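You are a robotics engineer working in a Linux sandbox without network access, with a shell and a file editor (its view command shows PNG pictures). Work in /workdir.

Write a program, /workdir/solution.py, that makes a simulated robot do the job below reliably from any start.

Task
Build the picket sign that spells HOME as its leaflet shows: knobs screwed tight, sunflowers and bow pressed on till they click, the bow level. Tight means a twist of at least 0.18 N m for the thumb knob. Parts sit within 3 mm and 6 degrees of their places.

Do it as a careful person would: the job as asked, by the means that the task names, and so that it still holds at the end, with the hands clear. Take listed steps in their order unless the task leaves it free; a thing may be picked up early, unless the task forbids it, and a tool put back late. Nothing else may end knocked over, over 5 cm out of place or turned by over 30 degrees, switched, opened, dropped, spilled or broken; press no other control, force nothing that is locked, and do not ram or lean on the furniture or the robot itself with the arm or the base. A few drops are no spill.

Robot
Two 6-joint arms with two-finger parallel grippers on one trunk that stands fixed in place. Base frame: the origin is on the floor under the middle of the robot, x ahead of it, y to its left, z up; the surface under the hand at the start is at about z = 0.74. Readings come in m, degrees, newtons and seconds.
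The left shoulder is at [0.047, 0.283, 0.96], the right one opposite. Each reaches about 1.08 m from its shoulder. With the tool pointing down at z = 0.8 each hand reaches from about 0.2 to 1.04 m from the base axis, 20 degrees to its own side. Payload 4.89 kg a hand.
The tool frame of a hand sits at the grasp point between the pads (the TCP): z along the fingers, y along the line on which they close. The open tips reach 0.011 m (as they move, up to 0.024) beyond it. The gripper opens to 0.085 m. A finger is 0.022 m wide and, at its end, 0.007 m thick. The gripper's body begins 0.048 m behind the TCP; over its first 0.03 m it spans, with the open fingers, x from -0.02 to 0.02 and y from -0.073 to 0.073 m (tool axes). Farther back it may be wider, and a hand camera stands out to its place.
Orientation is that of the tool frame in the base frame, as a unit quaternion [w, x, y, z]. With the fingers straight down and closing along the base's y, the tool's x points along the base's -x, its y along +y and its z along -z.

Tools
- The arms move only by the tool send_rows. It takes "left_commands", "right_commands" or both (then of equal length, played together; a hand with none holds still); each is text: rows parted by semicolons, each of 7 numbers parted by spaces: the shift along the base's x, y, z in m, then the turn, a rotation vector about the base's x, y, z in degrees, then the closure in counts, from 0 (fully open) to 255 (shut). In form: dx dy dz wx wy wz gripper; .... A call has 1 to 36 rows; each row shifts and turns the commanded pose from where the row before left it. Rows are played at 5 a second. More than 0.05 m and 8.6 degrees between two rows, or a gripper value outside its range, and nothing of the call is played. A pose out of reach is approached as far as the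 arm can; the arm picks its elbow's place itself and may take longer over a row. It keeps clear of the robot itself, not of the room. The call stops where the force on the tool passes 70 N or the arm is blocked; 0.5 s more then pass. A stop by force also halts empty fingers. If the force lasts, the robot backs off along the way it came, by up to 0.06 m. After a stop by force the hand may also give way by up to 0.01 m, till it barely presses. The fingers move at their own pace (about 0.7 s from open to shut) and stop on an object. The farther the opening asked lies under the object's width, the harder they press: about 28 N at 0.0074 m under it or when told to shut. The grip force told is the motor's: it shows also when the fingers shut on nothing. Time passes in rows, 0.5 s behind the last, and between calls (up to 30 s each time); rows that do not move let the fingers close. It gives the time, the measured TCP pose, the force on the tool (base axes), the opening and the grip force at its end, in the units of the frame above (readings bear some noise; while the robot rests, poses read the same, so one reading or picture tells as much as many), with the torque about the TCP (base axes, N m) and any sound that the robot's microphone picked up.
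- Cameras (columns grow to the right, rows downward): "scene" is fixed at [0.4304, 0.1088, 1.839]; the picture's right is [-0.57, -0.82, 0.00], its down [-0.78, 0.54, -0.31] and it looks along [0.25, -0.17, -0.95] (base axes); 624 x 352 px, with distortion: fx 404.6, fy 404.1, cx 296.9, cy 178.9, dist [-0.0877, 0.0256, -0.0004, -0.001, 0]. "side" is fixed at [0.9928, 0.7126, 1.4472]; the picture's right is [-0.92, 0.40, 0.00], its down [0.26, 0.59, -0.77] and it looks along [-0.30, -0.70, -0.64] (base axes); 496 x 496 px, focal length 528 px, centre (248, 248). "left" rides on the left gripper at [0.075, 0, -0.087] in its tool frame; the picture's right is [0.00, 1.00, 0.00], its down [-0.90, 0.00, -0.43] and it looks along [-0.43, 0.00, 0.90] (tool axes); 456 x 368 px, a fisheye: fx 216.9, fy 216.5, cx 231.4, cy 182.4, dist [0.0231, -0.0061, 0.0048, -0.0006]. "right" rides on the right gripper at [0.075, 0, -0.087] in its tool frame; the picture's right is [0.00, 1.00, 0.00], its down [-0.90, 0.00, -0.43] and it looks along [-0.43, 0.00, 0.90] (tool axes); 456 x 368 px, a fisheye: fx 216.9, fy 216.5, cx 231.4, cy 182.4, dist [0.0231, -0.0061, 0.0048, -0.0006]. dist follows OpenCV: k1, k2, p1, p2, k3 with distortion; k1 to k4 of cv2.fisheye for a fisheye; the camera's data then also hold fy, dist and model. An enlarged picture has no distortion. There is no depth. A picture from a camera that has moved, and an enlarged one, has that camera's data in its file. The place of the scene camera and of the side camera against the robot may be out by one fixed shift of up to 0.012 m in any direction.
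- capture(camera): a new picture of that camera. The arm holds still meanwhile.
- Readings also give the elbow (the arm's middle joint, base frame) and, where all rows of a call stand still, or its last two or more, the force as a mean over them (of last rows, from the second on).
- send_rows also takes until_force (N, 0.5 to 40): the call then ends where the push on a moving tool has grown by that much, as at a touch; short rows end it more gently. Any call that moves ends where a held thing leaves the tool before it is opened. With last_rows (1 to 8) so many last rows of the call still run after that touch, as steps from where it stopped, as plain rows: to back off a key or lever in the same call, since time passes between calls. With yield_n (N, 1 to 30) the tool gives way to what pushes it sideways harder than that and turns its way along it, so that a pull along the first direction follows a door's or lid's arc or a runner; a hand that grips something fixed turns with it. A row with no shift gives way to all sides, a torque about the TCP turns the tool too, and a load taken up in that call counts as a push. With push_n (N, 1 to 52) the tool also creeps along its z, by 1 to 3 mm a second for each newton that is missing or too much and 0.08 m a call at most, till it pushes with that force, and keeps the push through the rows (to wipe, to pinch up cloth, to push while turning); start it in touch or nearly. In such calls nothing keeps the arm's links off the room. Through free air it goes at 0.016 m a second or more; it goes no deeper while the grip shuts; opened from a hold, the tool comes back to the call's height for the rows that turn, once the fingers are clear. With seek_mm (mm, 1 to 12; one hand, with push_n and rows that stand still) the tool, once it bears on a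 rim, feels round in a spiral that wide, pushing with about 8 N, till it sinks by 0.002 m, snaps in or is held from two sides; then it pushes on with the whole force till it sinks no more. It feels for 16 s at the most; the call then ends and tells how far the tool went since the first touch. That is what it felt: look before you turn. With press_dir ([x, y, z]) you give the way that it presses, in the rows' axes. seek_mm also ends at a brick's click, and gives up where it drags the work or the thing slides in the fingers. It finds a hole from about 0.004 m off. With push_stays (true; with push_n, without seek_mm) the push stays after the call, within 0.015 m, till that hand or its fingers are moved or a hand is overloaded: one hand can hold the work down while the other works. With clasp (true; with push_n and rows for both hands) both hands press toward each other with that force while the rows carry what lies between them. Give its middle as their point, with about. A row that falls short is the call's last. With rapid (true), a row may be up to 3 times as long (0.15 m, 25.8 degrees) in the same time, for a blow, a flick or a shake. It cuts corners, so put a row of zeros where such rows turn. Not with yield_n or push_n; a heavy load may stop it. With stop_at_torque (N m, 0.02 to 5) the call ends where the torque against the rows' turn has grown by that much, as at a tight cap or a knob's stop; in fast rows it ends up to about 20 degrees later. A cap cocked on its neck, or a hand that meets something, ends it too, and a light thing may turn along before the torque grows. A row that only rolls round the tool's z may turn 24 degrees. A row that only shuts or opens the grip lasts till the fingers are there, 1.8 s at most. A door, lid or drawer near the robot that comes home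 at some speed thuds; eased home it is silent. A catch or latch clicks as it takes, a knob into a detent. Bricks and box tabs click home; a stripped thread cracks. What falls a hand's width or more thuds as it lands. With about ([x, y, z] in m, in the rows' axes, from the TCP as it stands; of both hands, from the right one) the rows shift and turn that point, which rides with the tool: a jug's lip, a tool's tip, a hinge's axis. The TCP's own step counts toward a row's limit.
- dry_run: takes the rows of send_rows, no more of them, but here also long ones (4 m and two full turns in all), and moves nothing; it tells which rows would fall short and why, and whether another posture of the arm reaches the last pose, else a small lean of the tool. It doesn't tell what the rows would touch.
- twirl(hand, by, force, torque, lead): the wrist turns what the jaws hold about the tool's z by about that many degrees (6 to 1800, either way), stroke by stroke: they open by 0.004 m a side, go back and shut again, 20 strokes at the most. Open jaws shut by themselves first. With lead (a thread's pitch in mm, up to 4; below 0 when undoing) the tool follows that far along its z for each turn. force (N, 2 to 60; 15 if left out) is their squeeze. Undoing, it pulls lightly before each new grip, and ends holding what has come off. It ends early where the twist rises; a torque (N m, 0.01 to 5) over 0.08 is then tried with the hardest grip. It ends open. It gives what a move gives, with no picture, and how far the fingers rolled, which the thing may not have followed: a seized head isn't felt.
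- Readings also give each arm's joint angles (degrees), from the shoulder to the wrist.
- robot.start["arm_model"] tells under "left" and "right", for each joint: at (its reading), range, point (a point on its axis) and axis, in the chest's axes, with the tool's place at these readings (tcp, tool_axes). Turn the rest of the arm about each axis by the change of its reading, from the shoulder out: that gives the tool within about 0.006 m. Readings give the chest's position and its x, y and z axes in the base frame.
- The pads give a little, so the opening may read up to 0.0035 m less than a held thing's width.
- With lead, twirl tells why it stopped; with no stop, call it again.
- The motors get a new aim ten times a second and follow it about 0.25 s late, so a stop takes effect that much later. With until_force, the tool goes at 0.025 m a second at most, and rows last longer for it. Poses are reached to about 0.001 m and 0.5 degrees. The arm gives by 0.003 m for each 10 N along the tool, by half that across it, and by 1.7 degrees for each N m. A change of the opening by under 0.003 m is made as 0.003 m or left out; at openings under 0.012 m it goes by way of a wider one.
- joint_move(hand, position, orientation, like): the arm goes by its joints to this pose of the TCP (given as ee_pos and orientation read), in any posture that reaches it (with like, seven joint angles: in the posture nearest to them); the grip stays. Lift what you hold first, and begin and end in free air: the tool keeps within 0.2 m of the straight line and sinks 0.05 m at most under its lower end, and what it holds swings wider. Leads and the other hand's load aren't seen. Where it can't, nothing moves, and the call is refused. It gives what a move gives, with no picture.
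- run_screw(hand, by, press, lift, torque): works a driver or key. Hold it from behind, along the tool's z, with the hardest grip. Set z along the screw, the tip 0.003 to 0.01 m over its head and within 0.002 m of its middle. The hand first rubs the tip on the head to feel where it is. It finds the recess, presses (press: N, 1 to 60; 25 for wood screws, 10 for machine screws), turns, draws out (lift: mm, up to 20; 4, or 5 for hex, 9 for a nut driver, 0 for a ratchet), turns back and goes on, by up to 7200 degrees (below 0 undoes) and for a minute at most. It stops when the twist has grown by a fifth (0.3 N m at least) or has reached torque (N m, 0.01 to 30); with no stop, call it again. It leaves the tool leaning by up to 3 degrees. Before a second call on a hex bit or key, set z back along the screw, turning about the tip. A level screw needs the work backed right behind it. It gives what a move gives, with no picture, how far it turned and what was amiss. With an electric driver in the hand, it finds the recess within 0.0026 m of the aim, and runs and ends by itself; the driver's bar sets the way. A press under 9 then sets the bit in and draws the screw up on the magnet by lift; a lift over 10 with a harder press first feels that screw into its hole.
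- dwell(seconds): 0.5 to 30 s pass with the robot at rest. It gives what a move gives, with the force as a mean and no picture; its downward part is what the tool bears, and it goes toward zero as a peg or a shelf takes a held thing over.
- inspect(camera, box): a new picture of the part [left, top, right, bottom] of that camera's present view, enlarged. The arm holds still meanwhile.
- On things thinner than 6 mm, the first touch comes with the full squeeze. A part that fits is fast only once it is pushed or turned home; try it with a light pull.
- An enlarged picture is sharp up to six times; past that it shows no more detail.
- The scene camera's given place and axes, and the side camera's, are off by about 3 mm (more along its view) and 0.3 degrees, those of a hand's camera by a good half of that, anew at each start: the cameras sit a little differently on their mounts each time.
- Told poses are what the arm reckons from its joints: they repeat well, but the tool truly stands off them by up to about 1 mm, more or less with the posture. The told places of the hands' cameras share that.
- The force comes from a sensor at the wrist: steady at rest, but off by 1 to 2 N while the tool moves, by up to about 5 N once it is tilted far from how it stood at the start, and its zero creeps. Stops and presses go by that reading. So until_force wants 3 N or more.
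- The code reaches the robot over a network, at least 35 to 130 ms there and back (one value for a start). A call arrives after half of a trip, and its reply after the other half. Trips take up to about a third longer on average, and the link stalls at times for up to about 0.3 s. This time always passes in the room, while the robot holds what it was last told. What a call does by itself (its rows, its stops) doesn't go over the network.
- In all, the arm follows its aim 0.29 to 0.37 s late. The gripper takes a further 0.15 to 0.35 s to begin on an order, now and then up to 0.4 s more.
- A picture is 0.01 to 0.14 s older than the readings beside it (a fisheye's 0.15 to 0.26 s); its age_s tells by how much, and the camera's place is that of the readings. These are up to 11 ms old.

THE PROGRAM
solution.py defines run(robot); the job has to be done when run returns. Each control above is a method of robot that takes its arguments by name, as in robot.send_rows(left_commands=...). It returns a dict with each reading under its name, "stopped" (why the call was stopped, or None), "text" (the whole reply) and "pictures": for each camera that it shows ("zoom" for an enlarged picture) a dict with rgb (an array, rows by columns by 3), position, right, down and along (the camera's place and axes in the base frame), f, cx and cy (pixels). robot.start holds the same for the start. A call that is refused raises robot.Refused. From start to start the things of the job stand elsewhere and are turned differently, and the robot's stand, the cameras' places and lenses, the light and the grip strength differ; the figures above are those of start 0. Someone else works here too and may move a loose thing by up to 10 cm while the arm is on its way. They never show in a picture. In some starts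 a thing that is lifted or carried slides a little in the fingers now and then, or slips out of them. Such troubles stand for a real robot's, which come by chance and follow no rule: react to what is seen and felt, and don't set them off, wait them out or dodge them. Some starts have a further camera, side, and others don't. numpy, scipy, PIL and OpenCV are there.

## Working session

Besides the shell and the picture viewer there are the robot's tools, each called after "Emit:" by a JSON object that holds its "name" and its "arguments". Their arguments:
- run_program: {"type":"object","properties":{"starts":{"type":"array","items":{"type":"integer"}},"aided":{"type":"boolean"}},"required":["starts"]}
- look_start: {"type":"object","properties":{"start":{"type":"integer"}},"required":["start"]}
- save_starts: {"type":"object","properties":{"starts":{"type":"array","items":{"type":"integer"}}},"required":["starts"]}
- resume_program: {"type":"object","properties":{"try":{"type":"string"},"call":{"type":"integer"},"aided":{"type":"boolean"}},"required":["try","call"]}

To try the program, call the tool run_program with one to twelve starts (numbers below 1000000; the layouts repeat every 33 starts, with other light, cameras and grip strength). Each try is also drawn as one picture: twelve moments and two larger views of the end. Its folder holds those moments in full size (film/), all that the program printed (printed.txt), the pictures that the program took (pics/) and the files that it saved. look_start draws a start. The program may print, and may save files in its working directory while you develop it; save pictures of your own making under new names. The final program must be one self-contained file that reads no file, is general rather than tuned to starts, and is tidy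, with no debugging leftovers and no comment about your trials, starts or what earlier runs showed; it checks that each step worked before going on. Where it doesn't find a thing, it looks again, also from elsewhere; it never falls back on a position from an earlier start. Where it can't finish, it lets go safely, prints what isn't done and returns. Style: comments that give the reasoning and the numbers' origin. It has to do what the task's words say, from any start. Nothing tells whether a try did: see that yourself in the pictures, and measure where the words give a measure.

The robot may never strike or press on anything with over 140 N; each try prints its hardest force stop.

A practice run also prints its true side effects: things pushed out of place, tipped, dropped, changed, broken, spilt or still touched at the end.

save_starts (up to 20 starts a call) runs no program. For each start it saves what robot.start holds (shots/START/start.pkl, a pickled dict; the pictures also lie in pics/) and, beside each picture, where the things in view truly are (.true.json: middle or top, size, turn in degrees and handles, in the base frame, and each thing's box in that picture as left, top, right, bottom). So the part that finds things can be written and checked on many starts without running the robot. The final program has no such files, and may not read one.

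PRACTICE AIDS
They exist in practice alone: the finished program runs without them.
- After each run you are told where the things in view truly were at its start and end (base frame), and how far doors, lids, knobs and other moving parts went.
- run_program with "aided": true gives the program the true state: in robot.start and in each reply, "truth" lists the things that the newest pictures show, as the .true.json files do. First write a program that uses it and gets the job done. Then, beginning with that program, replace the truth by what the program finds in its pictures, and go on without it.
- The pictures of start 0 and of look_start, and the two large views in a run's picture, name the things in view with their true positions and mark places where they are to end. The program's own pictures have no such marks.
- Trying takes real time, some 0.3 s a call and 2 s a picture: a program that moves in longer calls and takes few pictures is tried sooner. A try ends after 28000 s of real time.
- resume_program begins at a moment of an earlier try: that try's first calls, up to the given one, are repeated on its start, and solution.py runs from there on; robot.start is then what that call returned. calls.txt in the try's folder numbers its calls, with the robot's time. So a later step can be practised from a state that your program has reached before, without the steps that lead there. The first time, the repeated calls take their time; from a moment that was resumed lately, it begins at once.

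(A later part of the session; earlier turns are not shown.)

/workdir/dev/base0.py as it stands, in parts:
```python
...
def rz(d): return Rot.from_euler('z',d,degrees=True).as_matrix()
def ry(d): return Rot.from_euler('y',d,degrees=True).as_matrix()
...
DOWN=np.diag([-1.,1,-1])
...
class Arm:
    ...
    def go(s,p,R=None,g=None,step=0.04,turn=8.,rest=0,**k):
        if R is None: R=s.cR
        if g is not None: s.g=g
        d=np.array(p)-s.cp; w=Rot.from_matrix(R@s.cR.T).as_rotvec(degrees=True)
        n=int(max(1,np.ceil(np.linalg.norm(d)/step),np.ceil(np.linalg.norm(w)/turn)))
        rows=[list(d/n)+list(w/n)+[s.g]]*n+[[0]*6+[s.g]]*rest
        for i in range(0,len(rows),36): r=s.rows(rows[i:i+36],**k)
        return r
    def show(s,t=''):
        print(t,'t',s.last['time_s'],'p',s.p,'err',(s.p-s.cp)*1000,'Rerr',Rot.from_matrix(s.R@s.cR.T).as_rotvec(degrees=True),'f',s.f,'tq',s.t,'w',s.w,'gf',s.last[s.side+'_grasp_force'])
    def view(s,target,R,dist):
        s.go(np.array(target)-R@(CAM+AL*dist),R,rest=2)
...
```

View /workdir/m.png

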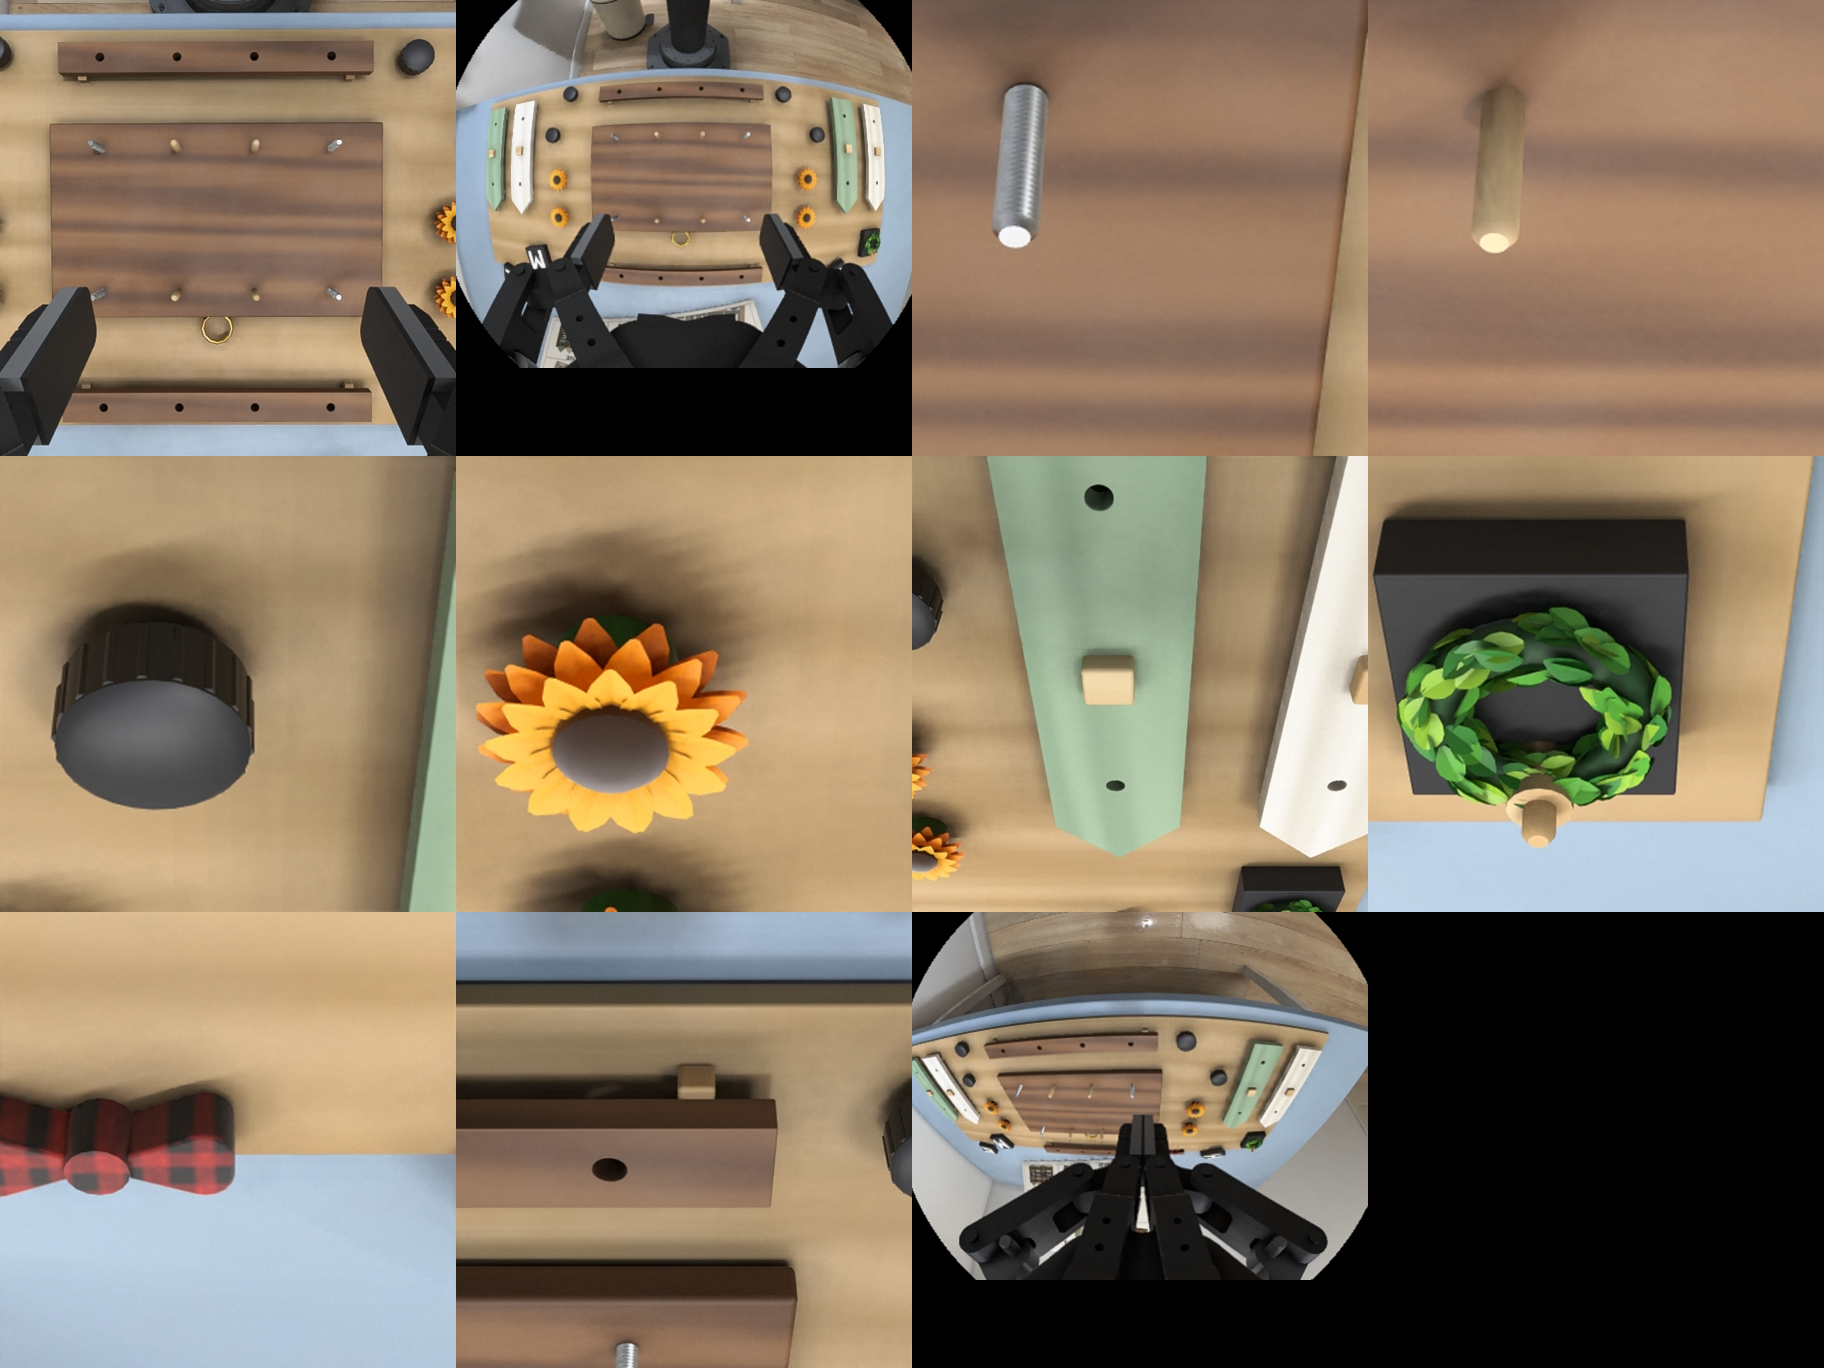

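```bash
cd /workdir; cat > dev/util.py <<'E'
import json,cv2,numpy as np
np.set_printoptions(precision=4,suppress=True,linewidth=200)
def load(f):
    f=f.replace('.png','').replace('.json','')
    c=json.load(open(f+'.json'))
    for k in ('position','right','down','along','dist'):
        if k in c: c[k]=np.array(c[k],float)
    c['rgb']=cv2.imread(f+'.png')[:,:,::-1].copy(); return c
def ray(c,u,v):
    d=c['along']+c['right']*(u-c['cx'])/c['f']+c['down']*(v-c['cy'])/c.get('fy',c['f']); return d/np.linalg.norm(d)
def onz(c,u,v,z):
    d=ray(c,u,v); return c['position']+d*(z-c['position'][2])/d[2]
E
python3 - <<'E'
import sys; sys.path.insert(0,'/workdir/dev')
from util import *
c=load('/workdir/runs/003_start0/pics/004_zoom'); print({k:v for k,v in c.items() if k!='rgb'})
for u,v in [(100,57),(177,57),(254,56),(331,56),(103,407),(179,407),(255,407),(331,407)]: print('hole',onz(c,u,v,0.766))
for u,v in [(91,145),(174,144),(256,143),(339,142),(176,298),(257,298),(338,297)]: print('tip',onz(c,u,v,0.789))
for u,v in [(50,124),(382,123),(382,316),(52,317)]: print('corner',onz(c,u,v,0.759))
c=load('/workdir/runs/003_start0/pics/016_zoom');print({k:v for k,v in c.items() if k!='rgb'})
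for u,v in [(187,41),(172,41),(202,41),(203,330),(208,400),(144,370),(268,370)]: print('pk',onz(c,u,v,0.766))
for u,v in [(172,217),(222,217),(222,248),(172,248)]: print('boss',onz(c,u,v,0.773))
E
cat dev/base0.py > solution.py; cat >> solution.py <<'E'
def run(robot):
    L=Arm(robot,'left'); Rr=Arm(robot,'right')
    def T(r):
        print([l for l in r['text'].split('\n') if not l.startswith(('left_','right_','chest','time'))])
    Rr.go([0.5,-0.45,1.05]); Rr.show()
    L.view([0.7,-0.015,0.76],DOWN@ry(25.5),0.33); L.show(); T(L.last); print(L.last['left_joint angles'])
    L.go(L.cp); L.show(); T(L.last)
    L.cp,L.cR=L.p.copy(),L.R.copy()
    T(L.go([0.65,0.2,0.9],DOWN)); L.show()
    for i in range(3): L.go(L.cp); L.show()
    for d in ([.001,0,0],[.001,0,0],[-.0005,0,0],[-.0005,0,0],[0,.0005,0],[0,.0005,0],[0,-.0003,0],[0,0,-.02],[0,0,-.02],[0,0,.04]):
        L.go(L.cp+d); L.show(str(d))
    for a in (1,1.3,1.6,1.0,0,90,170,90,0,-90,-160,0):
        T(L.go(L.cp,rz(a)@DOWN,turn=23)); L.show(str(a)); print(L.last['left_joint angles'])
    r=robot.dry_run(left_commands='0.5 -0.5 0 0 0 0 0'); print(r['text'],r.keys())
    r=robot.dry_run(left_commands='0.1 -0.1 0 0 0 0 0'); print(r['text'],r.keys())
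    r=robot.dry_run(left_commands='0 0 0 0 0 170 0; 0 0 0 0 0 60 0'); print(r['text'],r.keys())
    # finger tip heights by touch on the board
    for g in (255,170,100,0):
        L.go([0.79,0.22,0.81],rz(90)@DOWN if g<150 else DOWN,g=g) if g>150 else L.go([0.70,-0.015,0.82],DOWN,g=g)
        L.go(L.cp)
        T(L.go(L.cp-[0,0,0.07],until_force=4,step=0.003)); L.show('touch %d'%g)
        L.go(L.cp); L.show('rest')
        L.go(L.cp+[0,0,0.001]); L.show('up1')
        L.go(L.cp+[0,0,0.001]); L.show('up2')
        L.go(L.cp+[0,0,0.07]); L.show('up')
E
```

```text
{'position': array([ 0.6878, -0.0047,  1.0921]), 'right': array([0.0017, 1.    , 0.0001]), 'down': array([ 0.9997, -0.0018,  0.0222]), 'along': array([ 0.0222,  0.    , -0.9997]), 'f': 374.4, 'cx': 228.8, 'cy': 228.8, 'age_s': 0.215}
hole [ 0.5467 -0.1155  0.766 ]
hole [ 0.5468 -0.0491  0.766 ]
hole [0.546  0.0173 0.766 ]
hole [0.5461 0.0837 0.766 ]
hole [ 0.8518 -0.1158  0.766 ]
hole [ 0.8519 -0.0488  0.766 ]
hole [0.852  0.0181 0.766 ]
hole [0.8521 0.085  0.766 ]
tip [ 0.6268 -0.1156  0.789 ]
tip [ 0.6261 -0.0487  0.789 ]
tip [0.6254 0.0173 0.789 ]
tip [0.6247 0.0842 0.789 ]
tip [ 0.7507 -0.0477  0.789 ]
tip [0.7509 0.0181 0.789 ]
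tip [0.7501 0.084  0.789 ]
corner [ 0.6022 -0.1627  0.759 ]
corner [0.6018 0.131  0.759 ]
corner [0.7735 0.1322 0.759 ]
corner [ 0.7738 -0.163   0.759 ]
{'position': array([0.4847, 0.2952, 0.9128]), 'right': array([ 0.0016,  1.    , -0.0015]), 'down': array([0.6859, 0.    , 0.7276]), 'along': array([ 0.7276, -0.0023, -0.6859]), 'f': 658.7, 'cx': 229.2, 'cy': 229.2, 'age_s': 0.215}
pk [0.572  0.2843 0.766 ]
pk [0.572  0.2806 0.766 ]
pk [0.572 0.288 0.766]
pk [0.6974 0.2844 0.766 ]
pk [0.752 0.285 0.766]
pk [0.7267 0.2587 0.766 ]
pk [0.7267 0.3109 0.766 ]
boss [0.6276 0.2774 0.773 ]
boss [0.6276 0.2926 0.773 ]
boss [0.6417 0.2924 0.773 ]
boss [0.6417 0.2765 0.773 ]
```

Emit:
{"name": "run_program", "arguments": {"starts": [0]}}

```text
start 0: the program ran to its end; ended at 80 s after 60 calls; force stops 0; side effects: none; picture: runs/004_start0/film.png
truly, at the start (base frame, m): sign back middle [0.7, -0.015, 0.769], turned -90.0 degrees; white picket middle [0.646, 0.37, 0.765], turned -90.0 degrees; green picket middle [0.646, 0.285, 0.765], turned -90.0 degrees; white picket middle [0.646, -0.315, 0.765], turned -90.0 degrees; green picket middle [0.646, -0.4, 0.765], turned -90.0 degrees; cross rail middle [0.547, -0.015, 0.761], turned -90.0 degrees; cross rail middle [0.85, -0.015, 0.761], turned -90.0 degrees; letter h plaque middle [0.877, 0.279, 0.757], turned 34.0 degrees; wreath plaque middle [0.82, 0.37, 0.765], turned -90.0 degrees; letter m plaque middle [0.843, -0.289, 0.757], turned -79.0 degrees; letter e plaque middle [0.901, -0.382, 0.753], turned -111.0 degrees; thumb knob middle [0.546, 0.159, 0.758], turned -160.0 degrees; sunflower button middle [0.69, 0.195, 0.759], turned -90.0 degrees; thumb knob middle [0.613, 0.221,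 0.758], turned -156.0 degrees; sunflower button middle [0.755, 0.195, 0.759], turned -90.0 degrees; thumb knob middle [0.538, -0.21, 0.758], turned -124.0 degrees
truly, at the end (base frame, m): sign back middle [0.7, -0.015, 0.769], turned -90.0 degrees; white picket middle [0.647, 0.37, 0.765], turned -90.0 degrees; green picket middle [0.647, 0.285, 0.765], turned -90.0 degrees; white picket middle [0.647, -0.315, 0.765], turned -90.0 degrees; green picket middle [0.647, -0.4, 0.765], turned -90.0 degrees; cross rail middle [0.547, -0.015, 0.761], turned -90.0 degrees; cross rail middle [0.85, -0.015, 0.761], turned -90.0 degrees; letter h plaque middle [0.877, 0.279, 0.757], turned 34.0 degrees; wreath plaque middle [0.82, 0.37, 0.765], turned -90.0 degrees; letter m plaque middle [0.843, -0.289, 0.757], turned -79.0 degrees; letter e plaque middle [0.901, -0.382, 0.753], turned -111.0 degrees; thumb knob middle [0.546, 0.159, 0.758], turned -160.0 degrees; sunflower button middle [0.69, 0.195, 0.759], turned -90.0 degrees; thumb knob middle [0.613, 0.221, 0.758], turned -156.0 degrees; sunflower button middle [0.755, 0.195, 0.759], turned -90.0 degrees; thumb knob middle [0.538, -0.21, 0.758], turned -124.0 degrees
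 0.  -0.2] tq [0.   0.03 0.  ] w 0.0279 gf 0.1
up2 t 57.4 p [0.7899 0.2198 0.7748] err [-0.1 -0.4  0.3] Rerr [ 0.0001 -0.1146  0.0001] f [ 0.5 -0.2 -0.2] tq [0.04 0.07 0.  ] w 0.0279 gf 0.2
up t 58.5 p [0.7899 0.2203 0.8448] err [-0.1  0.1  0.3] Rerr [0.2292 0.0002 0.    ] f [ 0.3 -0.2 -0.4] tq [ 0.04  0.03 -0.01] w 0.0279 gf 0.1
STOP stopped in row 15 (left hand): the force on the tool changed by as much as was asked; the commanded pose now lies on the row's line, as far along as the tool got
["left joints allow a turn about the tool's z of: [200.0, -150.0]", "stopped in row 15 (left hand): the force on the tool changed by as much as was asked; the commanded pose now lies on the row's line, as far along as the tool got"]
touch 100 t 65.1 p [ 0.7002 -0.0155  0.7837] err [0. 0. 0.] Rerr [0. 0. 0.] f [-0.3  0.1  1.4] tq [0.02 0.   0.  ] w 0.0521 gf 0.0
rest t 66.1 p [ 0.7002 -0.0156  0.7837] err [ 0.  -0.1  0. ] Rerr [0. 0. 0.] f [0.  0.  0.5] tq [ 0.02 -0.02  0.  ] w 0.0521 gf 0.1
up1 t 67.0 p [ 0.7001 -0.0155  0.7844] err [-0.1  0.  -0.3] Rerr [ 0.1146  0.0001 -0.    ] f [-0.1  0.  -0.4] tq [ 0.   -0.02  0.  ] w 0.0521 gf 0.1
up2 t 67.9 p [ 0.7    -0.0156  0.7857] err [-0.2 -0.1  0. ] Rerr [ 0.1146  0.0001 -0.    ] f [ 0.2 -0.1 -0.1] tq [0.01 0.04 0.  ] w 0.0521 gf 0.0
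up t 69.0 p [ 0.6997 -0.0154  0.8553] err [-0.5  0.1 -0.4] Rerr [0. 0. 0.] f [ 0.7 -0.3 -0.5] tq [ 0.06  0.1  -0.01] w 0.0521 gf 0.0
STOP stopped in row 18 (left hand): the force on the tool changed by as much as was asked; the commanded pose now lies on the row's line, as far along as the tool got
["left joints allow a turn about the tool's z of: [200.0, -150.0]", "stopped in row 18 (left hand): the force on the tool changed by as much as was asked; the commanded pose now lies on the row's line, as far along as the tool got"]
touch 0 t 75.7 p [ 0.6998 -0.0148  0.7737] err [0. 0. 0.] Rerr [0. 0. 0.] f [0.3 0.3 1.3] tq [-0.07  0.04  0.  ] w 0.0851 gf 0.5
rest t 76.7 p [ 0.6998 -0.0148  0.7737] err [0. 0. 0.] Rerr [0. 0. 0.] f [0.4 0.3 1. ] tq [-0.04  0.05  0.01] w 0.0851 gf 0.4
up1 t 77.6 p [ 0.6999 -0.0147  0.7747] err [0.1 0.1 0. ] Rerr [ 0.1146 -0.0005 -0.    ] f [ 0.  -0.1 -0.2] tq [0.01 0.01 0.  ] w 0.0847 gf 0.0
up2 t 78.5 p [ 0.6997 -0.0148  0.7756] err [-0.1  0.  -0.1] Rerr [ 0.1146 -0.0005 -0.    ] f [ 0.  -0.3  0.1] tq [0.04 0.01 0.  ] w 0.0847 gf 0.0
up t 79.7 p [ 0.6995 -0.0146  0.8455] err [-0.3  0.2 -0.2] Rerr [0. 0. 0.] f [ 0.4 -0.2 -0.6] tq [ 0.05  0.05 -0.01] w 0.0847 gf 0.0
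```

```bash
cd /workdir; cat $(ls -d runs/* | tail -1)/printed.txt | cut -c1-330
```

```text
 t 2.1 p [ 0.4994 -0.4496  1.0501] err [-0.6  0.4  0.1] Rerr [ 0.2293 -0.1144  0.    ] f [ 0.   0.4 -0.4] tq [-0.07  0.01 -0.01] w 0.0851 gf 0.0
 t 5.2 p [ 0.7199 -0.0039  0.9819] err [-10.5506  11.1      2.6623] Rerr [-0.0253 -1.2625 -0.1117] f [-0.3  0.2  1.2] tq [ 0.01 -0.09  0.03] w 0.0851 gf 0.0
['left hand out of reach, approached as far as the arm can: row 9 (row 9: joint 3 at its end (1 is at the shoulder); short by 0.015 m and 1.0 degrees)', "left joints allow a turn about the tool's z of: [190.0, -150.0]"]
[20.3, 68.8, 0.0, 2.1, 48.1, 81.8, 18.5]
 t 6.1 p [ 0.7197 -0.0039  0.9818] err [-10.7506  11.1      2.5623] Rerr [-0.0253 -1.2625 -0.1117] f [-0.2  0.2  1. ] tq [ 0.   -0.07  0.03] w 0.0851 gf 0.0
["left joints allow a turn about the tool's z of: [190.0, -150.0]"]
["left joints allow a turn about the tool's z of: [180.0, -160.0]"]
 t 9.1 p [0.6509 0.1999 0.9004] err [ 0.9 -0.1  0.4] Rerr [ 0.  0. -0.] f [ 0.6 -0.3  0. ] tq [0.05 0.08 0.  ] w 0.0851 gf 0.1
 t 10.9 p [0.6501 0.2003 0.9005] err [0.1 0.3 0.5] Rerr [ 0.  0. -0.] f [ 0.4 -0.2  0.2] tq [ 0.05  0.05 -0.01] w 0.0851 gf 0.0
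 t 11.8 p [0.6501 0.2003 0.9005] err [0.1 0.3 0.5] Rerr [ 0.  0. -0.] f [ 0.5 -0.2 -0.1] tq [ 0.04  0.06 -0.02] w 0.0851 gf 0.2
 t 12.7 p [0.6501 0.2003 0.9005] err [0.1 0.3 0.5] Rerr [ 0.  0. -0.] f [ 0.4 -0.2 -0.2] tq [ 0.05  0.07 -0.01] w 0.0851 gf 0.0
[0.001, 0, 0] t 13.7 p [0.651  0.1995 0.9004] err [-0.  -0.5  0.4] Rerr [ 0.  0. -0.] f [ 0.1 -0.2  0. ] tq [0.04 0.01 0.  ] w 0.0851 gf 0.0
[0.001, 0, 0] t 14.6 p [0.6523 0.1999 0.9006] err [ 0.3 -0.1  0.6] Rerr [ 0.  0. -0.] f [-0.3 -0.3 -0.4] tq [ 0.04 -0.04  0.  ] w 0.0851 gf 0.0
[-0.0005, 0, 0] t 15.5 p [0.6515 0.2005 0.9005] err [-0.   0.5  0.5] Rerr [ 0.  0. -0.] f [-0.1 -0.2 -0.3] tq [ 0.04 -0.01  0.  ] w 0.0851 gf 0.0
[-0.0005, 0, 0] t 16.4 p [0.6514 0.2005 0.9004] err [0.4 0.5 0.4] Rerr [ 0.  0. -0.] f [ 0.1 -0.2 -0.3] tq [0.04 0.03 0.  ] w 0.0851 gf 0.0
[0, 0.0005, 0] t 17.3 p [0.6514 0.2005 0.9004] err [0.4 0.  0.4] Rerr [ 0.  0. -0.] f [ 0.3 -0.4 -0.1] tq [0.07 0.04 0.  ] w 0.0851 gf 0.0
[0, 0.0005, 0] t 18.2 p [0.6507 0.2008 0.9003] err [-0.3 -0.2  0.3] Rerr [ 0.  0. -0.] f [ 0.2 -0.1  0.1] tq [ 0.03  0.03 -0.01] w 0.0851 gf 0.0
[0, -0.0003, 0] t 19.1 p [0.6507 0.2008 0.9003] err [-0.3  0.1  0.3] Rerr [ 0.  0. -0.] f [ 0.1 -0.3 -0.1] tq [ 0.05  0.02 -0.01] w 0.0851 gf 0.0
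[0, 0, -0.02] t 20.1 p [0.651 0.201 0.881] err [-0.   0.3  1. ] Rerr [ 0.  0. -0.] f [ 0.2 -0.4  0.2] tq [0.05 0.03 0.  ] w 0.0851 gf 0.0
[0, 0, -0.02] t 21.0 p [0.651  0.2009 0.8603] err [-0.   0.2  0.3] Rerr [ 0.  0. -0.] f [ 0.  -0.1  0.4] tq [0.02 0.   0.  ] w 0.0851 gf 0.0
[0, 0, 0.04] t 22.1 p [0.6511 0.2009 0.9004] err [0.1 0.2 0.4] Rerr [ 0.     -0.1146 -0.    ] f [-0.2 -0.3 -0.5] tq [ 0.05 -0.02 -0.01] w 0.0851 gf 0.1
["left joints allow a turn about the tool's z of: [180.0, -160.0]"]
1 t 23.0 p [0.6511 0.2009 0.9003] err [0.1 0.2 0.3] Rerr [-0.     -0.      0.0313] f [ 0.  -0.5 -0.4] tq [ 0.07 -0.01  0.  ] w 0.0851 gf 0.1
[8.1, 25.1, 0.0, 96.1, 121.2, 90.0, 9.1]
["left joints allow a turn about the tool's z of: [180.0, -160.0]"]
1.3 t 23.9 p [0.6511 0.2009 0.9003] err [0.1 0.2 0.3] Rerr [-0.     -0.      0.1896] f [-0.1  0.  -0.5] tq [ 0.01 -0.03 -0.01] w 0.0851 gf 0.1
[8.1, 25.1, 0.0, 96.1, 121.2, 90.0, 9.6]
["left joints allow a turn about the tool's z of: [180.0, -160.0]"]
1.6 t 24.8 p [0.6511 0.2009 0.9002] err [0.1 0.2 0.2] Rerr [-0.     -0.     -0.1104] f [ 0.1  0.1 -0.6] tq [ 0.    0.01 -0.01] w 0.0851 gf 0.1
[8.1, 25.1, 0.0, 96.1, 121.2, 90.0, 9.6]
["left joints allow a turn about the tool's z of: [180.0, -160.0]"]
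1.0 t 25.7 p [0.6511 0.2009 0.9002] err [0.1 0.2 0.2] Rerr [0.     0.     0.0313] f [ 0.5 -0.4 -0.1] tq [ 0.06  0.08 -0.01] w 0.0851 gf 0.0
[8.1, 25.1, 0.0, 96.1, 121.2, 90.0, 9.1]
["left joints allow a turn about the tool's z of: [180.0, -160.0]"]
0 t 26.6 p [0.6511 0.2009 0.9002] err [0.1 0.2 0.2] Rerr [0. 0. 0.] f [ 0.5 -0.2 -0.3] tq [ 0.04  0.08 -0.02] w 0.0851 gf 0.1
[8.1, 25.1, 0.0, 96.0, 121.2, 90.0, 8.1]
["left joints allow a turn about the tool's z of: [270.0, -70.0]"]
90 t 28.1 p [0.6512 0.2009 0.9003] err [0.2 0.2 0.3] Rerr [0.081  0.081  0.3242] f [ 0.3 -0.2 -0.3] tq [ 0.03  0.04 -0.01] w 0.0851 gf 0.0
[8.1, 25.1, 0.0, 95.9, 121.0, 90.0, 98.4]
["left joints allow a turn about the tool's z of: [350.0, 0.0]"]
170 t 29.6 p [0.6517 0.2016 0.9001] err [0.7 0.9 0.1] Rerr [ 0.01    0.1142 -2.4019] f [ 0.1 -0.1 -0.4] tq [ 0.02  0.03 -0.02] w 0.0851 gf 0.0
[8.0, 25.2, 0.0, 95.9, 120.9, 90.0, 175.5]
["left joints allow a turn about the tool's z of: [270.0, -80.0]"]
90 t 31.2 p [0.6518 0.2017 0.9001] err [0.8 1.  0.1] Rerr [ 0.081  -0.081  -2.7549] f [ 0.  -0.2 -0.3] tq [ 0.04  0.   -0.01] w 0.0851 gf 0.0
[8.0, 25.1, 0.0, 96.0, 121.1, 90.1, 95.2]
["left joints allow a turn about the tool's z of: [180.0, -170.0]"]
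0 t 32.8 p [0.6518 0.2016 0.9002] err [0.8 0.9 0.2] Rerr [-0.1146 -0.2291 -2.7497] f [ 0.1 -0.2  0.2] tq [ 0.03  0.01 -0.01] w 0.0851 gf 0.1
[7.9, 25.1, 0.0, 96.1, 121.4, 89.9, 5.1]
["left joints allow a turn about the tool's z of: [90.0, -260.0]"]
-90 t 34.3 p [0.6517 0.2015 0.9002] err [0.7 0.8 0.2] Rerr [ 0.0811 -0.0811 -2.9999] f [ 0.1 -0.2 -0.3] tq [ 0.04  0.03 -0.01] w 0.0851 gf 0.1
[8.0, 25.1, 0.0, 96.0, 121.3, 90.1, -85.0]
["left joints allow a turn about the tool's z of: [20.0, -330.0]"]
-160 t 35.8 p [0.6518 0.2014 0.9001] err [0.8 0.7 0.1] Rerr [-0.     -0.     -2.8648] f [ 0.2 -0.1 -0.1] tq [ 0.02  0.04 -0.01] w 0.0851 gf 0.0
[8.0, 25.1, 0.0, 96.0, 121.1, 90.0, -154.9]
["left joints allow a turn about the tool's z of: [180.0, -170.0]"]
0 t 38.0 p [0.6518 0.2015 0.9002] err [0.8 0.8 0.2] Rerr [-0.1146  0.1146 -2.5206] f [ 0.2 -0.2 -0.4] tq [ 0.02  0.03 -0.02] w 0.0851 gf 0.0
[7.9, 25.2, 0.0, 95.9, 121.0, 89.8, 5.4]
left hand would fall short: row 1 (row 1: joint 3 at its end (1 is at the shoulder); short by 0.412 m and 0.0 degrees; no clear posture reaches the last pose from here) dict_keys(['stopped', 'text', 'left hand would fall short', 'pictures'])
every row is in reach dict_keys(['stopped', 'text', 'every row is in reach', 'pictures'])
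left hand would fall short: row 2 (row 2: joint 6 at its end (1 is at the shoulder); short by 0.001 m and 59.0 degrees; another posture of the arm reaches the last pose) dict_keys(['stopped', 'text', 'left hand would fall short', 'pictures'])
STOP stopped in row 15 (left hand): the force on the tool changed by as much as was asked; the commanded pose now lies on the row's line, as far along as the tool got
["left joints allow a turn about the tool's z of: [170.0, -170.0]", "stopped in row 15 (left hand): the force on the tool changed by as much as was asked; the commanded pose now lies on the row's line, as far along as the tool got"]
touch 255 t 44.7 p [0.79   0.2212 0.7728] err [0. 0. 0.] Rerr [0. 0. 0.] f [-0.3 -0.1  0.9] tq [0.01 0.01 0.01] w 0.0 gf 18.3
rest t 45.6 p [0.7901 0.2212 0.7728] err [0.1 0.  0. ] Rerr [0. 0. 0.] f [0.1 0.  0.4] tq [0.   0.04 0.01] w 0.0 gf 22.4
up1 t 46.5 p [0.79   0.2213 0.7737] err [ 0.   0.1 -0.1] Rerr [0. 0. 0.] f [ 0.4 -0.1  0. ] tq [0.02 0.07 0.01] w 0.0 gf 22.1
up2 t 47.4 p [0.7901 0.2211 0.7747] err [ 0.1 -0.1 -0.1] Rerr [0. 0. 0.] f [ 0.1 -0.1 -0.3] tq [0.01 0.03 0.01] w 0.0 gf 22.5
up t 48.5 p [0.7902 0.2212 0.8449] err [0.2 0.  0.1] Rerr [0. 0. 0.] f [ 0.2  0.  -0.6] tq [ 0.01  0.02 -0.01] w 0.0 gf 22.2
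STOP stopped in row 15 (left hand): the force on the tool changed by as much as was asked; the commanded pose now lies on the row's line, as far along as the tool got
["left joints allow a turn about the tool's z of: [180.0, -170.0]", "stopped in row 15 (left hand): the force on the tool changed by as much as was asked; the commanded pose now lies on the row's line, as far along as the tool got"]
touch 170 t 54.6 p [0.79   0.2202 0.7725] err [0. 0. 0.] Rerr [0. 0. 0.] f [0.1 0.  0.9] tq [0.01 0.04 0.  ] w 0.0279 gf 0.0
rest t 55.5 p [0.79   0.2202 0.7725] err [0. 0. 0.] Rerr [ 0.0001 -0.1146  0.0001] f [ 0.3 -0.1  0.6] tq [0.02 0.06 0.  ] w 0.0279 gf 0.0
up1 t 56.4 p [0.7897 0.2198 0.7737] err [-0.3 -0.4  0.2] Rerr [ 0.0001 -0.1146  0.0001] f [ 0.2  0.  -0.2] tq [0.   0.03 0.  ] w 0.0279 gf 0.1
up2 t 57.4 p [0.7899 0.2198 0.7748] err [-0.1 -0.4  0.3] Rerr [ 0.0001 -0.1146  0.0001] f [ 0.5 -0.2 -0.2] tq [0.04 0.07 0.  ] w 0.0279 gf 0.2
up t 58.5 p [0.7899 0.2203 0.8448] err [-0.1  0.1  0.3] Rerr [0.2292 0.0002 0.    ] f [ 0.3 -0.2 -0.4] tq [ 0.04  0.03 -0.01] w 0.0279 gf 0.1
STOP stopped in row 15 (left hand): the force on the tool changed by as much as was asked; the commanded pose now lies on the row's line, as far along as the tool got
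["left joints allow a turn about the tool's z of: [200.0, -150.0]", "stopped in row 15 (left hand): the force on the tool changed by as much as was asked; the commanded pose now lies on the row's line, as far along as the tool got"]
touch 100 t 65.1 p [ 0.7002 -0.0155  0.7837] err [0. 0. 0.] Rerr [0. 0. 0.] f [-0.3  0.1  1.4] tq [0.02 0.   0.  ] w 0.0521 gf 0.0
rest t 66.1 p [ 0.7002 -0.0156  0.7837] err [ 0.  -0.1  0. ] Rerr [0. 0. 0.] f [0.  0.  0.5] tq [ 0.02 -0.02  0.  ] w 0.0521 gf 0.1
up1 t 67.0 p [ 0.7001 -0.0155  0.7844] err [-0.1  0.  -0.3] Rerr [ 0.1146  0.0001 -0.    ] f [-0.1  0.  -0.4] tq [ 0.   -0.02  0.  ] w 0.0521 gf 0.1
up2 t 67.9 p [ 0.7    -0.0156  0.7857] err [-0.2 -0.1  0. ] Rerr [ 0.1146  0.0001 -0.    ] f [ 0.2 -0.1 -0.1] tq [0.01 0.04 0.  ] w 0.0521 gf 0.0
up t 69.0 p [ 0.6997 -0.0154  0.8553] err [-0.5  0.1 -0.4] Rerr [0. 0. 0.] f [ 0.7 -0.3 -0.5] tq [ 0.06  0.1  -0.01] w 0.0521 gf 0.0
STOP stopped in row 18 (left hand): the force on the tool changed by as much as was asked; the commanded pose now lies on the row's line, as far along as the tool got
["left joints allow a turn about the tool's z of: [200.0, -150.0]", "stopped in row 18 (left hand): the force on the tool changed by as much as was asked; the commanded pose now lies on the row's line, as far along as the tool got"]
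touch 0 t 75.7 p [ 0.6998 -0.0148  0.7737] err [0. 0. 0.] Rerr [0. 0. 0.] f [0.3 0.3 1.3] tq [-0.07  0.04  0.  ] w 0.0851 gf 0.5
rest t 76.7 p [ 0.6998 -0.0148  0.7737] err [0. 0. 0.] Rerr [0. 0. 0.] f [0.4 0.3 1. ] tq [-0.04  0.05  0.01] w 0.0851 gf 0.4
up1 t 77.6 p [ 0.6999 -0.0147  0.7747] err [0.1 0.1 0. ] Rerr [ 0.1146 -0.0005 -0.    ] f [ 0.  -0.1 -0.2] tq [0.01 0.01 0.  ] w 0.0847 gf 0.0
up2 t 78.5 p [ 0.6997 -0.0148  0.7756] err [-0.1  0.  -0.1] Rerr [ 0.1146 -0.0005 -0.    ] f [ 0.  -0.3  0.1] tq [0.04 0.01 0.  ] w 0.0847 gf 0.0
up t 79.7 p [ 0.6995 -0.0146  0.8455] err [-0.3  0.2 -0.2] Rerr [0. 0. 0.] f [ 0.4 -0.2 -0.6] tq [ 0.05  0.05 -0.01] w 0.0847 gf 0.0
```

```bash
cd /workdir; cat > dev/base1.py <<'E'
import numpy as np, cv2, pickle, time
from scipy.spatial.transform import Rotation as Rot
np.set_printoptions(precision=4,suppress=True,linewidth=200)
def rz(d): return Rot.from_euler('z',d,degrees=True).as_matrix()
def ry(d): return Rot.from_euler('y',d,degrees=True).as_matrix()
def rx(d): return Rot.from_euler('x',d,degrees=True).as_matrix()
def rv(v): return Rot.from_rotvec(v,degrees=True).as_matrix()
def unit(v): return np.asarray(v,float)/np.linalg.norm(v)
DOWN=np.diag([-1.,1,-1])
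CAM=np.array([0.075,0,-0.087]); AL=np.array([-0.43,0,0.903])
def split(R):
    z=R[:,2]; ax=np.cross([0,0,-1.],z); s=np.linalg.norm(ax)
    t=ax/s*np.degrees(np.arctan2(s,-z[2])) if s>1e-9 else np.zeros(3)
    Y=rv(t).T@R@DOWN
    return t,np.degrees(np.arctan2(Y[1,0],Y[0,0]))
class Arm:
    def __init__(s,robot,side):
        s.r=robot; s.side=side; s.sg=1 if side=='left' else -1; s.take(robot.start); s.g=int(np.clip(round(255*(1-s.w/0.085)),0,255))
        s.base=np.array([0.06,0.42*s.sg,0.96])
    def post(s,p,R):
        d=p-0.242*R[:,2]-s.base
        phi=np.arctan2(d[1],d[0])+s.sg*np.arcsin(min(1,0.134/np.hypot(*d[:2])))
        n=np.array([-np.sin(phi),np.cos(phi),0]); a=unit(np.cross(R[:,2],n))
        j=d-0.1*a; j-=n*(j@n)
        return np.linalg.norm(j)/0.817, np.degrees(np.arctan2(-a@R[:,1],-a@R[:,0])), np.degrees(phi)
    def take(s,r):
        s.last=r
        s.p=np.array(r[s.side+'_ee_pos']); q=r[s.side+'_orientation']; s.R=Rot.from_quat([q[1],q[2],q[3],q[0]]).as_matrix()
        s.f=np.array(r[s.side+'_ft_force']); s.t=np.array(r[s.side+'_ft_torque']); s.w=r[s.side+'_width']
    def rows(s,rows,**k):
        txt=';'.join(' '.join('%.5f'%v for v in r[:6])+' %d'%r[6] for r in rows)
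        r=s.r.send_rows(**{s.side+'_commands':txt},**k); s.take(r)
        n=[l for l in r['text'].split('\n') if not l.startswith(('left_','right_','chest','time','left joints','right joints'))]
        if n: print('   NOTE',n)
        return r
    def yaw(s,p,R):
        t,y=split(R); _,w,phi=s.post(p,R)
        return t,y+360*np.round((w+phi-y)/360)
    def go(s,p,R=None,g=None,step=0.045,turn=8.,rest=0,**k):
        p=np.array(p,float)
        if R is None: R=s.R
        if g is not None: s.g=g
        t0,y0=s.yaw(s.p,s.R); t1,y1=s.yaw(p,R)
        d=p-s.p
        n=int(max(1,np.ceil(np.linalg.norm(d)/step),np.ceil(np.hypot(np.linalg.norm(t1-t0),y1-y0)/turn)))
        Rs=[rv(t0+(t1-t0)*i/n)@rz(y0+(y1-y0)*i/n) for i in range(n+1)]
        rows=[list(d/n)+list(Rot.from_matrix(Rs[i+1]@Rs[i].T).as_rotvec(degrees=True))+[s.g] for i in range(n)]+[[0]*6+[s.g]]*rest
        for i in range(0,len(rows),36):
            r=s.rows(rows[i:i+36],**k)
            if r['stopped']: break
        s.cp,s.cR=p,R
        return r
    def fine(s,p,R,tol=0.00035,n=5):
        for i in range(n):
            s.go(p,R,rest=1)
            if np.linalg.norm((s.p-p)[:2])<tol and Rot.from_matrix(s.R@R.T).magnitude()<np.radians(.25): break
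    def grip(s,w):
        s.g=int(np.clip(round(255*(1-w/0.085)),0,255)); return s.rows([[0]*6+[s.g]]*2)
    def show(s,t=''):
        print(t,'t',s.last['time_s'],'p',s.p,'err',((s.p-s.cp)*1000).round(1),'Rerr',Rot.from_matrix(s.R@s.cR.T).as_rotvec(degrees=True).round(2),'f',s.f,'tq',s.t,'w',s.w,'gf',s.last[s.side+'_grasp_force'])
    def view(s,target,R,dist):
        s.go(np.array(target)-R@(CAM+AL*dist),R,rest=2)
def proj(c,P):
    d=np.asarray(P,float)-c['position']; x,y,z=d@c['right'],d@c['down'],d@c['along']
    if c.get('model')=='fisheye':
        r=np.hypot(x,y); t=np.arctan2(r,z); k=c['dist']; td=t*(1+k[0]*t**2+k[1]*t**4+k[2]*t**6+k[3]*t**8)
        return np.stack([c['cx']+c['f']*td*x/(r+1e-12),c['cy']+c['fy']*td*y/(r+1e-12)],-1)
    return np.stack([c['cx']+c['f']*x/z,c['cy']+c.get('fy',c['f'])*y/z],-1)
def zoom(robot,side,half,c=(231,182)):
    return robot.inspect(camera=side,box=[int(c[0]-half),int(c[1]-half),int(c[0]+half),int(c[1]+half)])['pictures']['zoom']
E
cat dev/base1.py > solution.py; cat >> solution.py <<'E'
def run(robot):
    t0=time.time()
    L=Arm(robot,'left'); Rr=Arm(robot,'right')
    Rr.go([0.45,-0.5,1.05],DOWN)
    for A in (L,Rr):
        for x,y,yaw in [(0.56,0.05,0),(0.56,0.36,0),(0.80,0.40,0),(0.80,0.33,90),(0.72,0.12,90)]:
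            p=np.array([x,y*A.sg-(0.05 if A is Rr else 0),1.03]); R=rz(yaw*A.sg)@DOWN
            A.go(p,R,rest=2); print(A.side,p,A.post(p,R),A.last[A.side+'_joint angles'])
            robot.capture(camera=A.side)
        A.go([0.45,0.5*A.sg,1.05],DOWN)
    robot.capture(camera='scene')
    print('real',time.time()-t0)
E
```

```text
(no output)
```

Emit:
{"name": "run_program", "arguments": {"starts": [6,8]}}

```text
start 6: the program ran to its end; ended at 34 s after 24 calls; force stops 0; side effects: none; picture: runs/005_start6/film.png
truly, at the start (base frame, m): sign back middle [0.7, -0.015, 0.769], turned -90.0 degrees; white picket middle [0.663, 0.373, 0.765], turned 90.0 degrees; green picket middle [0.647, 0.285, 0.765], turned -90.0 degrees; white picket middle [0.646, -0.315, 0.765], turned -90.0 degrees; green picket middle [0.646, -0.4, 0.765], turned -90.0 degrees; cross rail middle [0.547, -0.015, 0.761], turned -90.0 degrees; cross rail middle [0.85, -0.015, 0.761], turned -90.0 degrees; letter h plaque middle [0.82, 0.285, 0.757], turned -90.0 degrees; wreath plaque middle [0.88, 0.38, 0.764], turned 142.0 degrees; letter m plaque middle [0.823, -0.224, 0.757], turned 152.0 degrees; letter e plaque middle [0.888, -0.424, 0.755], turned 44.0 degrees; thumb knob middle [0.507, 0.278, 0.753], turned 176.0 degrees; sunflower button middle [0.628, 0.171, 0.759], turned 5.0 degrees; thumb knob middle [0.55, 0.228, 0.758], turned 100.0 degrees; sunflower button middle [0.755, 0.195, 0.759], turned -90.0 degrees; thumb knob middle [0.537, -0.206, 0.758], turned 85.0 degrees
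truly, at the end (base frame, m): sign back middle [0.7, -0.015, 0.769], turned -90.0 degrees; white picket middle [0.663, 0.373, 0.765], turned 90.0 degrees; green picket middle [0.647, 0.285, 0.765], turned -90.0 degrees; white picket middle [0.646, -0.315, 0.765], turned -90.0 degrees; green picket middle [0.646, -0.4, 0.765], turned -90.0 degrees; cross rail middle [0.547, -0.015, 0.761], turned -90.0 degrees; cross rail middle [0.85, -0.015, 0.761], turned -90.0 degrees; letter h plaque middle [0.82, 0.285, 0.757], turned -90.0 degrees; wreath plaque middle [0.88, 0.38, 0.764], turned 142.0 degrees; letter m plaque middle [0.823, -0.224, 0.757], turned 152.0 degrees; letter e plaque middle [0.888, -0.424, 0.755], turned 44.0 degrees; thumb knob middle [0.507, 0.278, 0.753], turned 176.0 degrees; sunflower button middle [0.628, 0.171, 0.759], turned 5.0 degrees; thumb knob middle [0.55, 0.228, 0.758], turned 100.0 degrees; sunflower button middle [0.755, 0.195, 0.759], turned -90.0 degrees; thumb knob middle [0.537, -0.206, 0.758], turned 85.0 degrees
left [0.56 0.05 1.03] (np.float64(0.729077531022012), np.float64(24.06070721467699), np.float64(-24.060707214676988)) [24.1, 17.3, 0.0, 86.4, 103.7, 90.0, 24.1]
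left [0.56 0.36 1.03] (np.float64(0.6069580307003041), np.float64(-8.589016425298864), np.float64(8.589016425298864)) [-8.7, 1.5, 0.0, 105.2, 106.7, 90.0, -8.7]
left [0.8  0.4  1.03] (np.float64(0.8583477402617262), np.float64(-8.88072745474618), np.float64(8.88072745474618)) [-8.9, 33.9, 0.0, 62.1, 96.3, 89.9, -8.9]
left [0.8  0.33 1.03] (np.float64(0.8641283658998252), np.float64(86.5787720400527), np.float64(3.4212279599472932)) [-3.4, 34.8, 0.0, 60.5, 95.1, 90.2, 86.3]
left [0.72 0.12 1.03] (np.float64(0.8413450135863967), np.float64(103.79261804999463), np.float64(-13.792618049994639)) [13.7, 31.8, 0.0, 65.5, 97.4, 89.9, 103.9]
right [ 0.56 -0.1   1.03] (np.float64(0.6989892193774987), np.float64(-19.57350895708532), np.float64(19.57350895708532)) [19.6, 13.8, 0.0, 91.0, 104.3, 89.9, 19.2]
right [ 0.56 -0.41  1.03] (np.float64(0.6035219457213922), np.float64(14.396340274148386), np.float64(-14.396340274148386)) [-14.5, 0.6, 0.0, 106.2, 107.3, 90.0, -14.0]
right [ 0.8  -0.45  1.03] (np.float64(0.858724085051179), np.float64(12.745608119494646), np.float64(-12.745608119494646)) [-12.8, 34.3, 0.0, 61.5, 95.6, 89.8, -12.8]
right [ 0.8  -0.38  1.03] (np.float64(0.8592507381974995), np.float64(-82.67670004554202), np.float64(-7.323299954457973)) [-7.2, 34.5, 0.0, 60.9, 95.1, 90.2, 82.7]
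right [ 0.72 -0.17  1.03] (np.float64(0.8200763188383755), np.float64(-99.8011332407367), np.float64(9.801133240736716)) [9.8, 28.8, 0.0, 70.1, 99.0, 89.9, 99.7]
real 14.494261026382446

start 8: the program ran to its end; ended at 34 s after 24 calls; force stops 0; side effects: none; picture: runs/005_start8/film.png
truly, at the start (base frame, m): sign back middle [0.8, -0.065, 0.769], turned -90.0 degrees; white picket middle [0.747, 0.32, 0.765], turned -90.0 degrees; green picket middle [0.747, 0.235, 0.765], turned -90.0 degrees; white picket middle [0.746, -0.365, 0.765], turned -90.0 degrees; green picket middle [0.776, -0.491, 0.761], turned -52.0 degrees; cross rail middle [0.647, -0.065, 0.761], turned -90.0 degrees; cross rail middle [0.95, -0.065, 0.761], turned -90.0 degrees; letter h plaque middle [0.921, 0.226, 0.757], turned 9.0 degrees; wreath plaque middle [0.942, 0.311, 0.765], turned 58.0 degrees; letter m plaque middle [0.996, -0.482, 0.754], turned -65.0 degrees; letter e plaque middle [0.958, -0.304, 0.757], turned 94.0 degrees; thumb knob middle [0.721, 0.157, 0.758], turned -65.0 degrees; sunflower button middle [0.79, 0.145, 0.759], turned -90.0 degrees; thumb knob middle [0.606, 0.178, 0.753], turned 134.0 degrees; sunflower button middle [0.855, 0.145, 0.759], turned -90.0 degrees; thumb knob middle [0.617, -0.309, 0.758], turned -116.0 degrees
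truly, at the end (base frame, m): sign back middle [0.8, -0.065, 0.769], turned -90.0 degrees; white picket middle [0.747, 0.32, 0.765], turned -90.0 degrees; green picket middle [0.747, 0.235, 0.765], turned -90.0 degrees; white picket middle [0.746, -0.365, 0.765], turned -90.0 degrees; green picket middle [0.776, -0.491, 0.761], turned -52.0 degrees; cross rail middle [0.647, -0.065, 0.761], turned -90.0 degrees; cross rail middle [0.95, -0.065, 0.761], turned -90.0 degrees; letter h plaque middle [0.921, 0.226, 0.757], turned 9.0 degrees; wreath plaque middle [0.942, 0.311, 0.765], turned 58.0 degrees; letter m plaque middle [0.996, -0.482, 0.754], turned -65.0 degrees; letter e plaque middle [0.958, -0.304, 0.757], turned 94.0 degrees; thumb knob middle [0.721, 0.157, 0.758], turned -65.0 degrees; sunflower button middle [0.79, 0.145, 0.759], turned -90.0 degrees; thumb knob middle [0.606, 0.178, 0.753], turned 134.0 degrees; sunflower button middle [0.855, 0.145, 0.759], turned -90.0 degrees; thumb knob middle [0.617, -0.309, 0.758], turned -116.0 degrees
left [0.56 0.05 1.03] (np.float64(0.729077531022012), np.float64(24.06070721467699), np.float64(-24.060707214676988)) [24.0, 17.3, 0.0, 86.5, 103.8, 89.9, 24.2]
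left [0.56 0.36 1.03] (np.float64(0.6069580307003041), np.float64(-8.589016425298864), np.float64(8.589016425298864)) [-8.6, 1.2, 0.0, 105.6, 107.1, 90.0, -9.0]
left [0.8  0.4  1.03] (np.float64(0.8583477402617262), np.float64(-8.88072745474618), np.float64(8.88072745474618)) [-8.8, 34.3, 0.0, 61.2, 95.2, 90.2, -8.6]
left [0.8  0.33 1.03] (np.float64(0.8641283658998252), np.float64(86.5787720400527), np.float64(3.4212279599472932)) [-3.5, 34.9, 0.0, 60.4, 95.3, 89.9, 86.5]
left [0.72 0.12 1.03] (np.float64(0.8413450135863967), np.float64(103.79261804999463), np.float64(-13.792618049994639)) [13.8, 31.7, 0.0, 65.6, 97.3, 90.1, 103.8]
right [ 0.56 -0.1   1.03] (np.float64(0.6989892193774987), np.float64(-19.57350895708532), np.float64(19.57350895708532)) [19.7, 13.6, 0.0, 91.3, 104.7, 90.2, 19.7]
right [ 0.56 -0.41  1.03] (np.float64(0.6035219457213922), np.float64(14.396340274148386), np.float64(-14.396340274148386)) [-14.5, 0.9, 0.0, 105.7, 106.6, 89.8, -14.6]
right [ 0.8  -0.45  1.03] (np.float64(0.858724085051179), np.float64(12.745608119494646), np.float64(-12.745608119494646)) [-12.8, 34.1, 0.0, 61.8, 95.9, 90.0, -12.8]
right [ 0.8  -0.38  1.03] (np.float64(0.8592507381974995), np.float64(-82.67670004554202), np.float64(-7.323299954457973)) [-7.3, 34.2, 0.0, 61.6, 95.9, 90.0, 83.0]
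right [ 0.72 -0.17  1.03] (np.float64(0.8200763188383755), np.float64(-99.8011332407367), np.float64(9.801133240736716)) [9.8, 28.8, 0.0, 70.1, 98.9, 90.0, 100.0]
real 14.330361604690552
```

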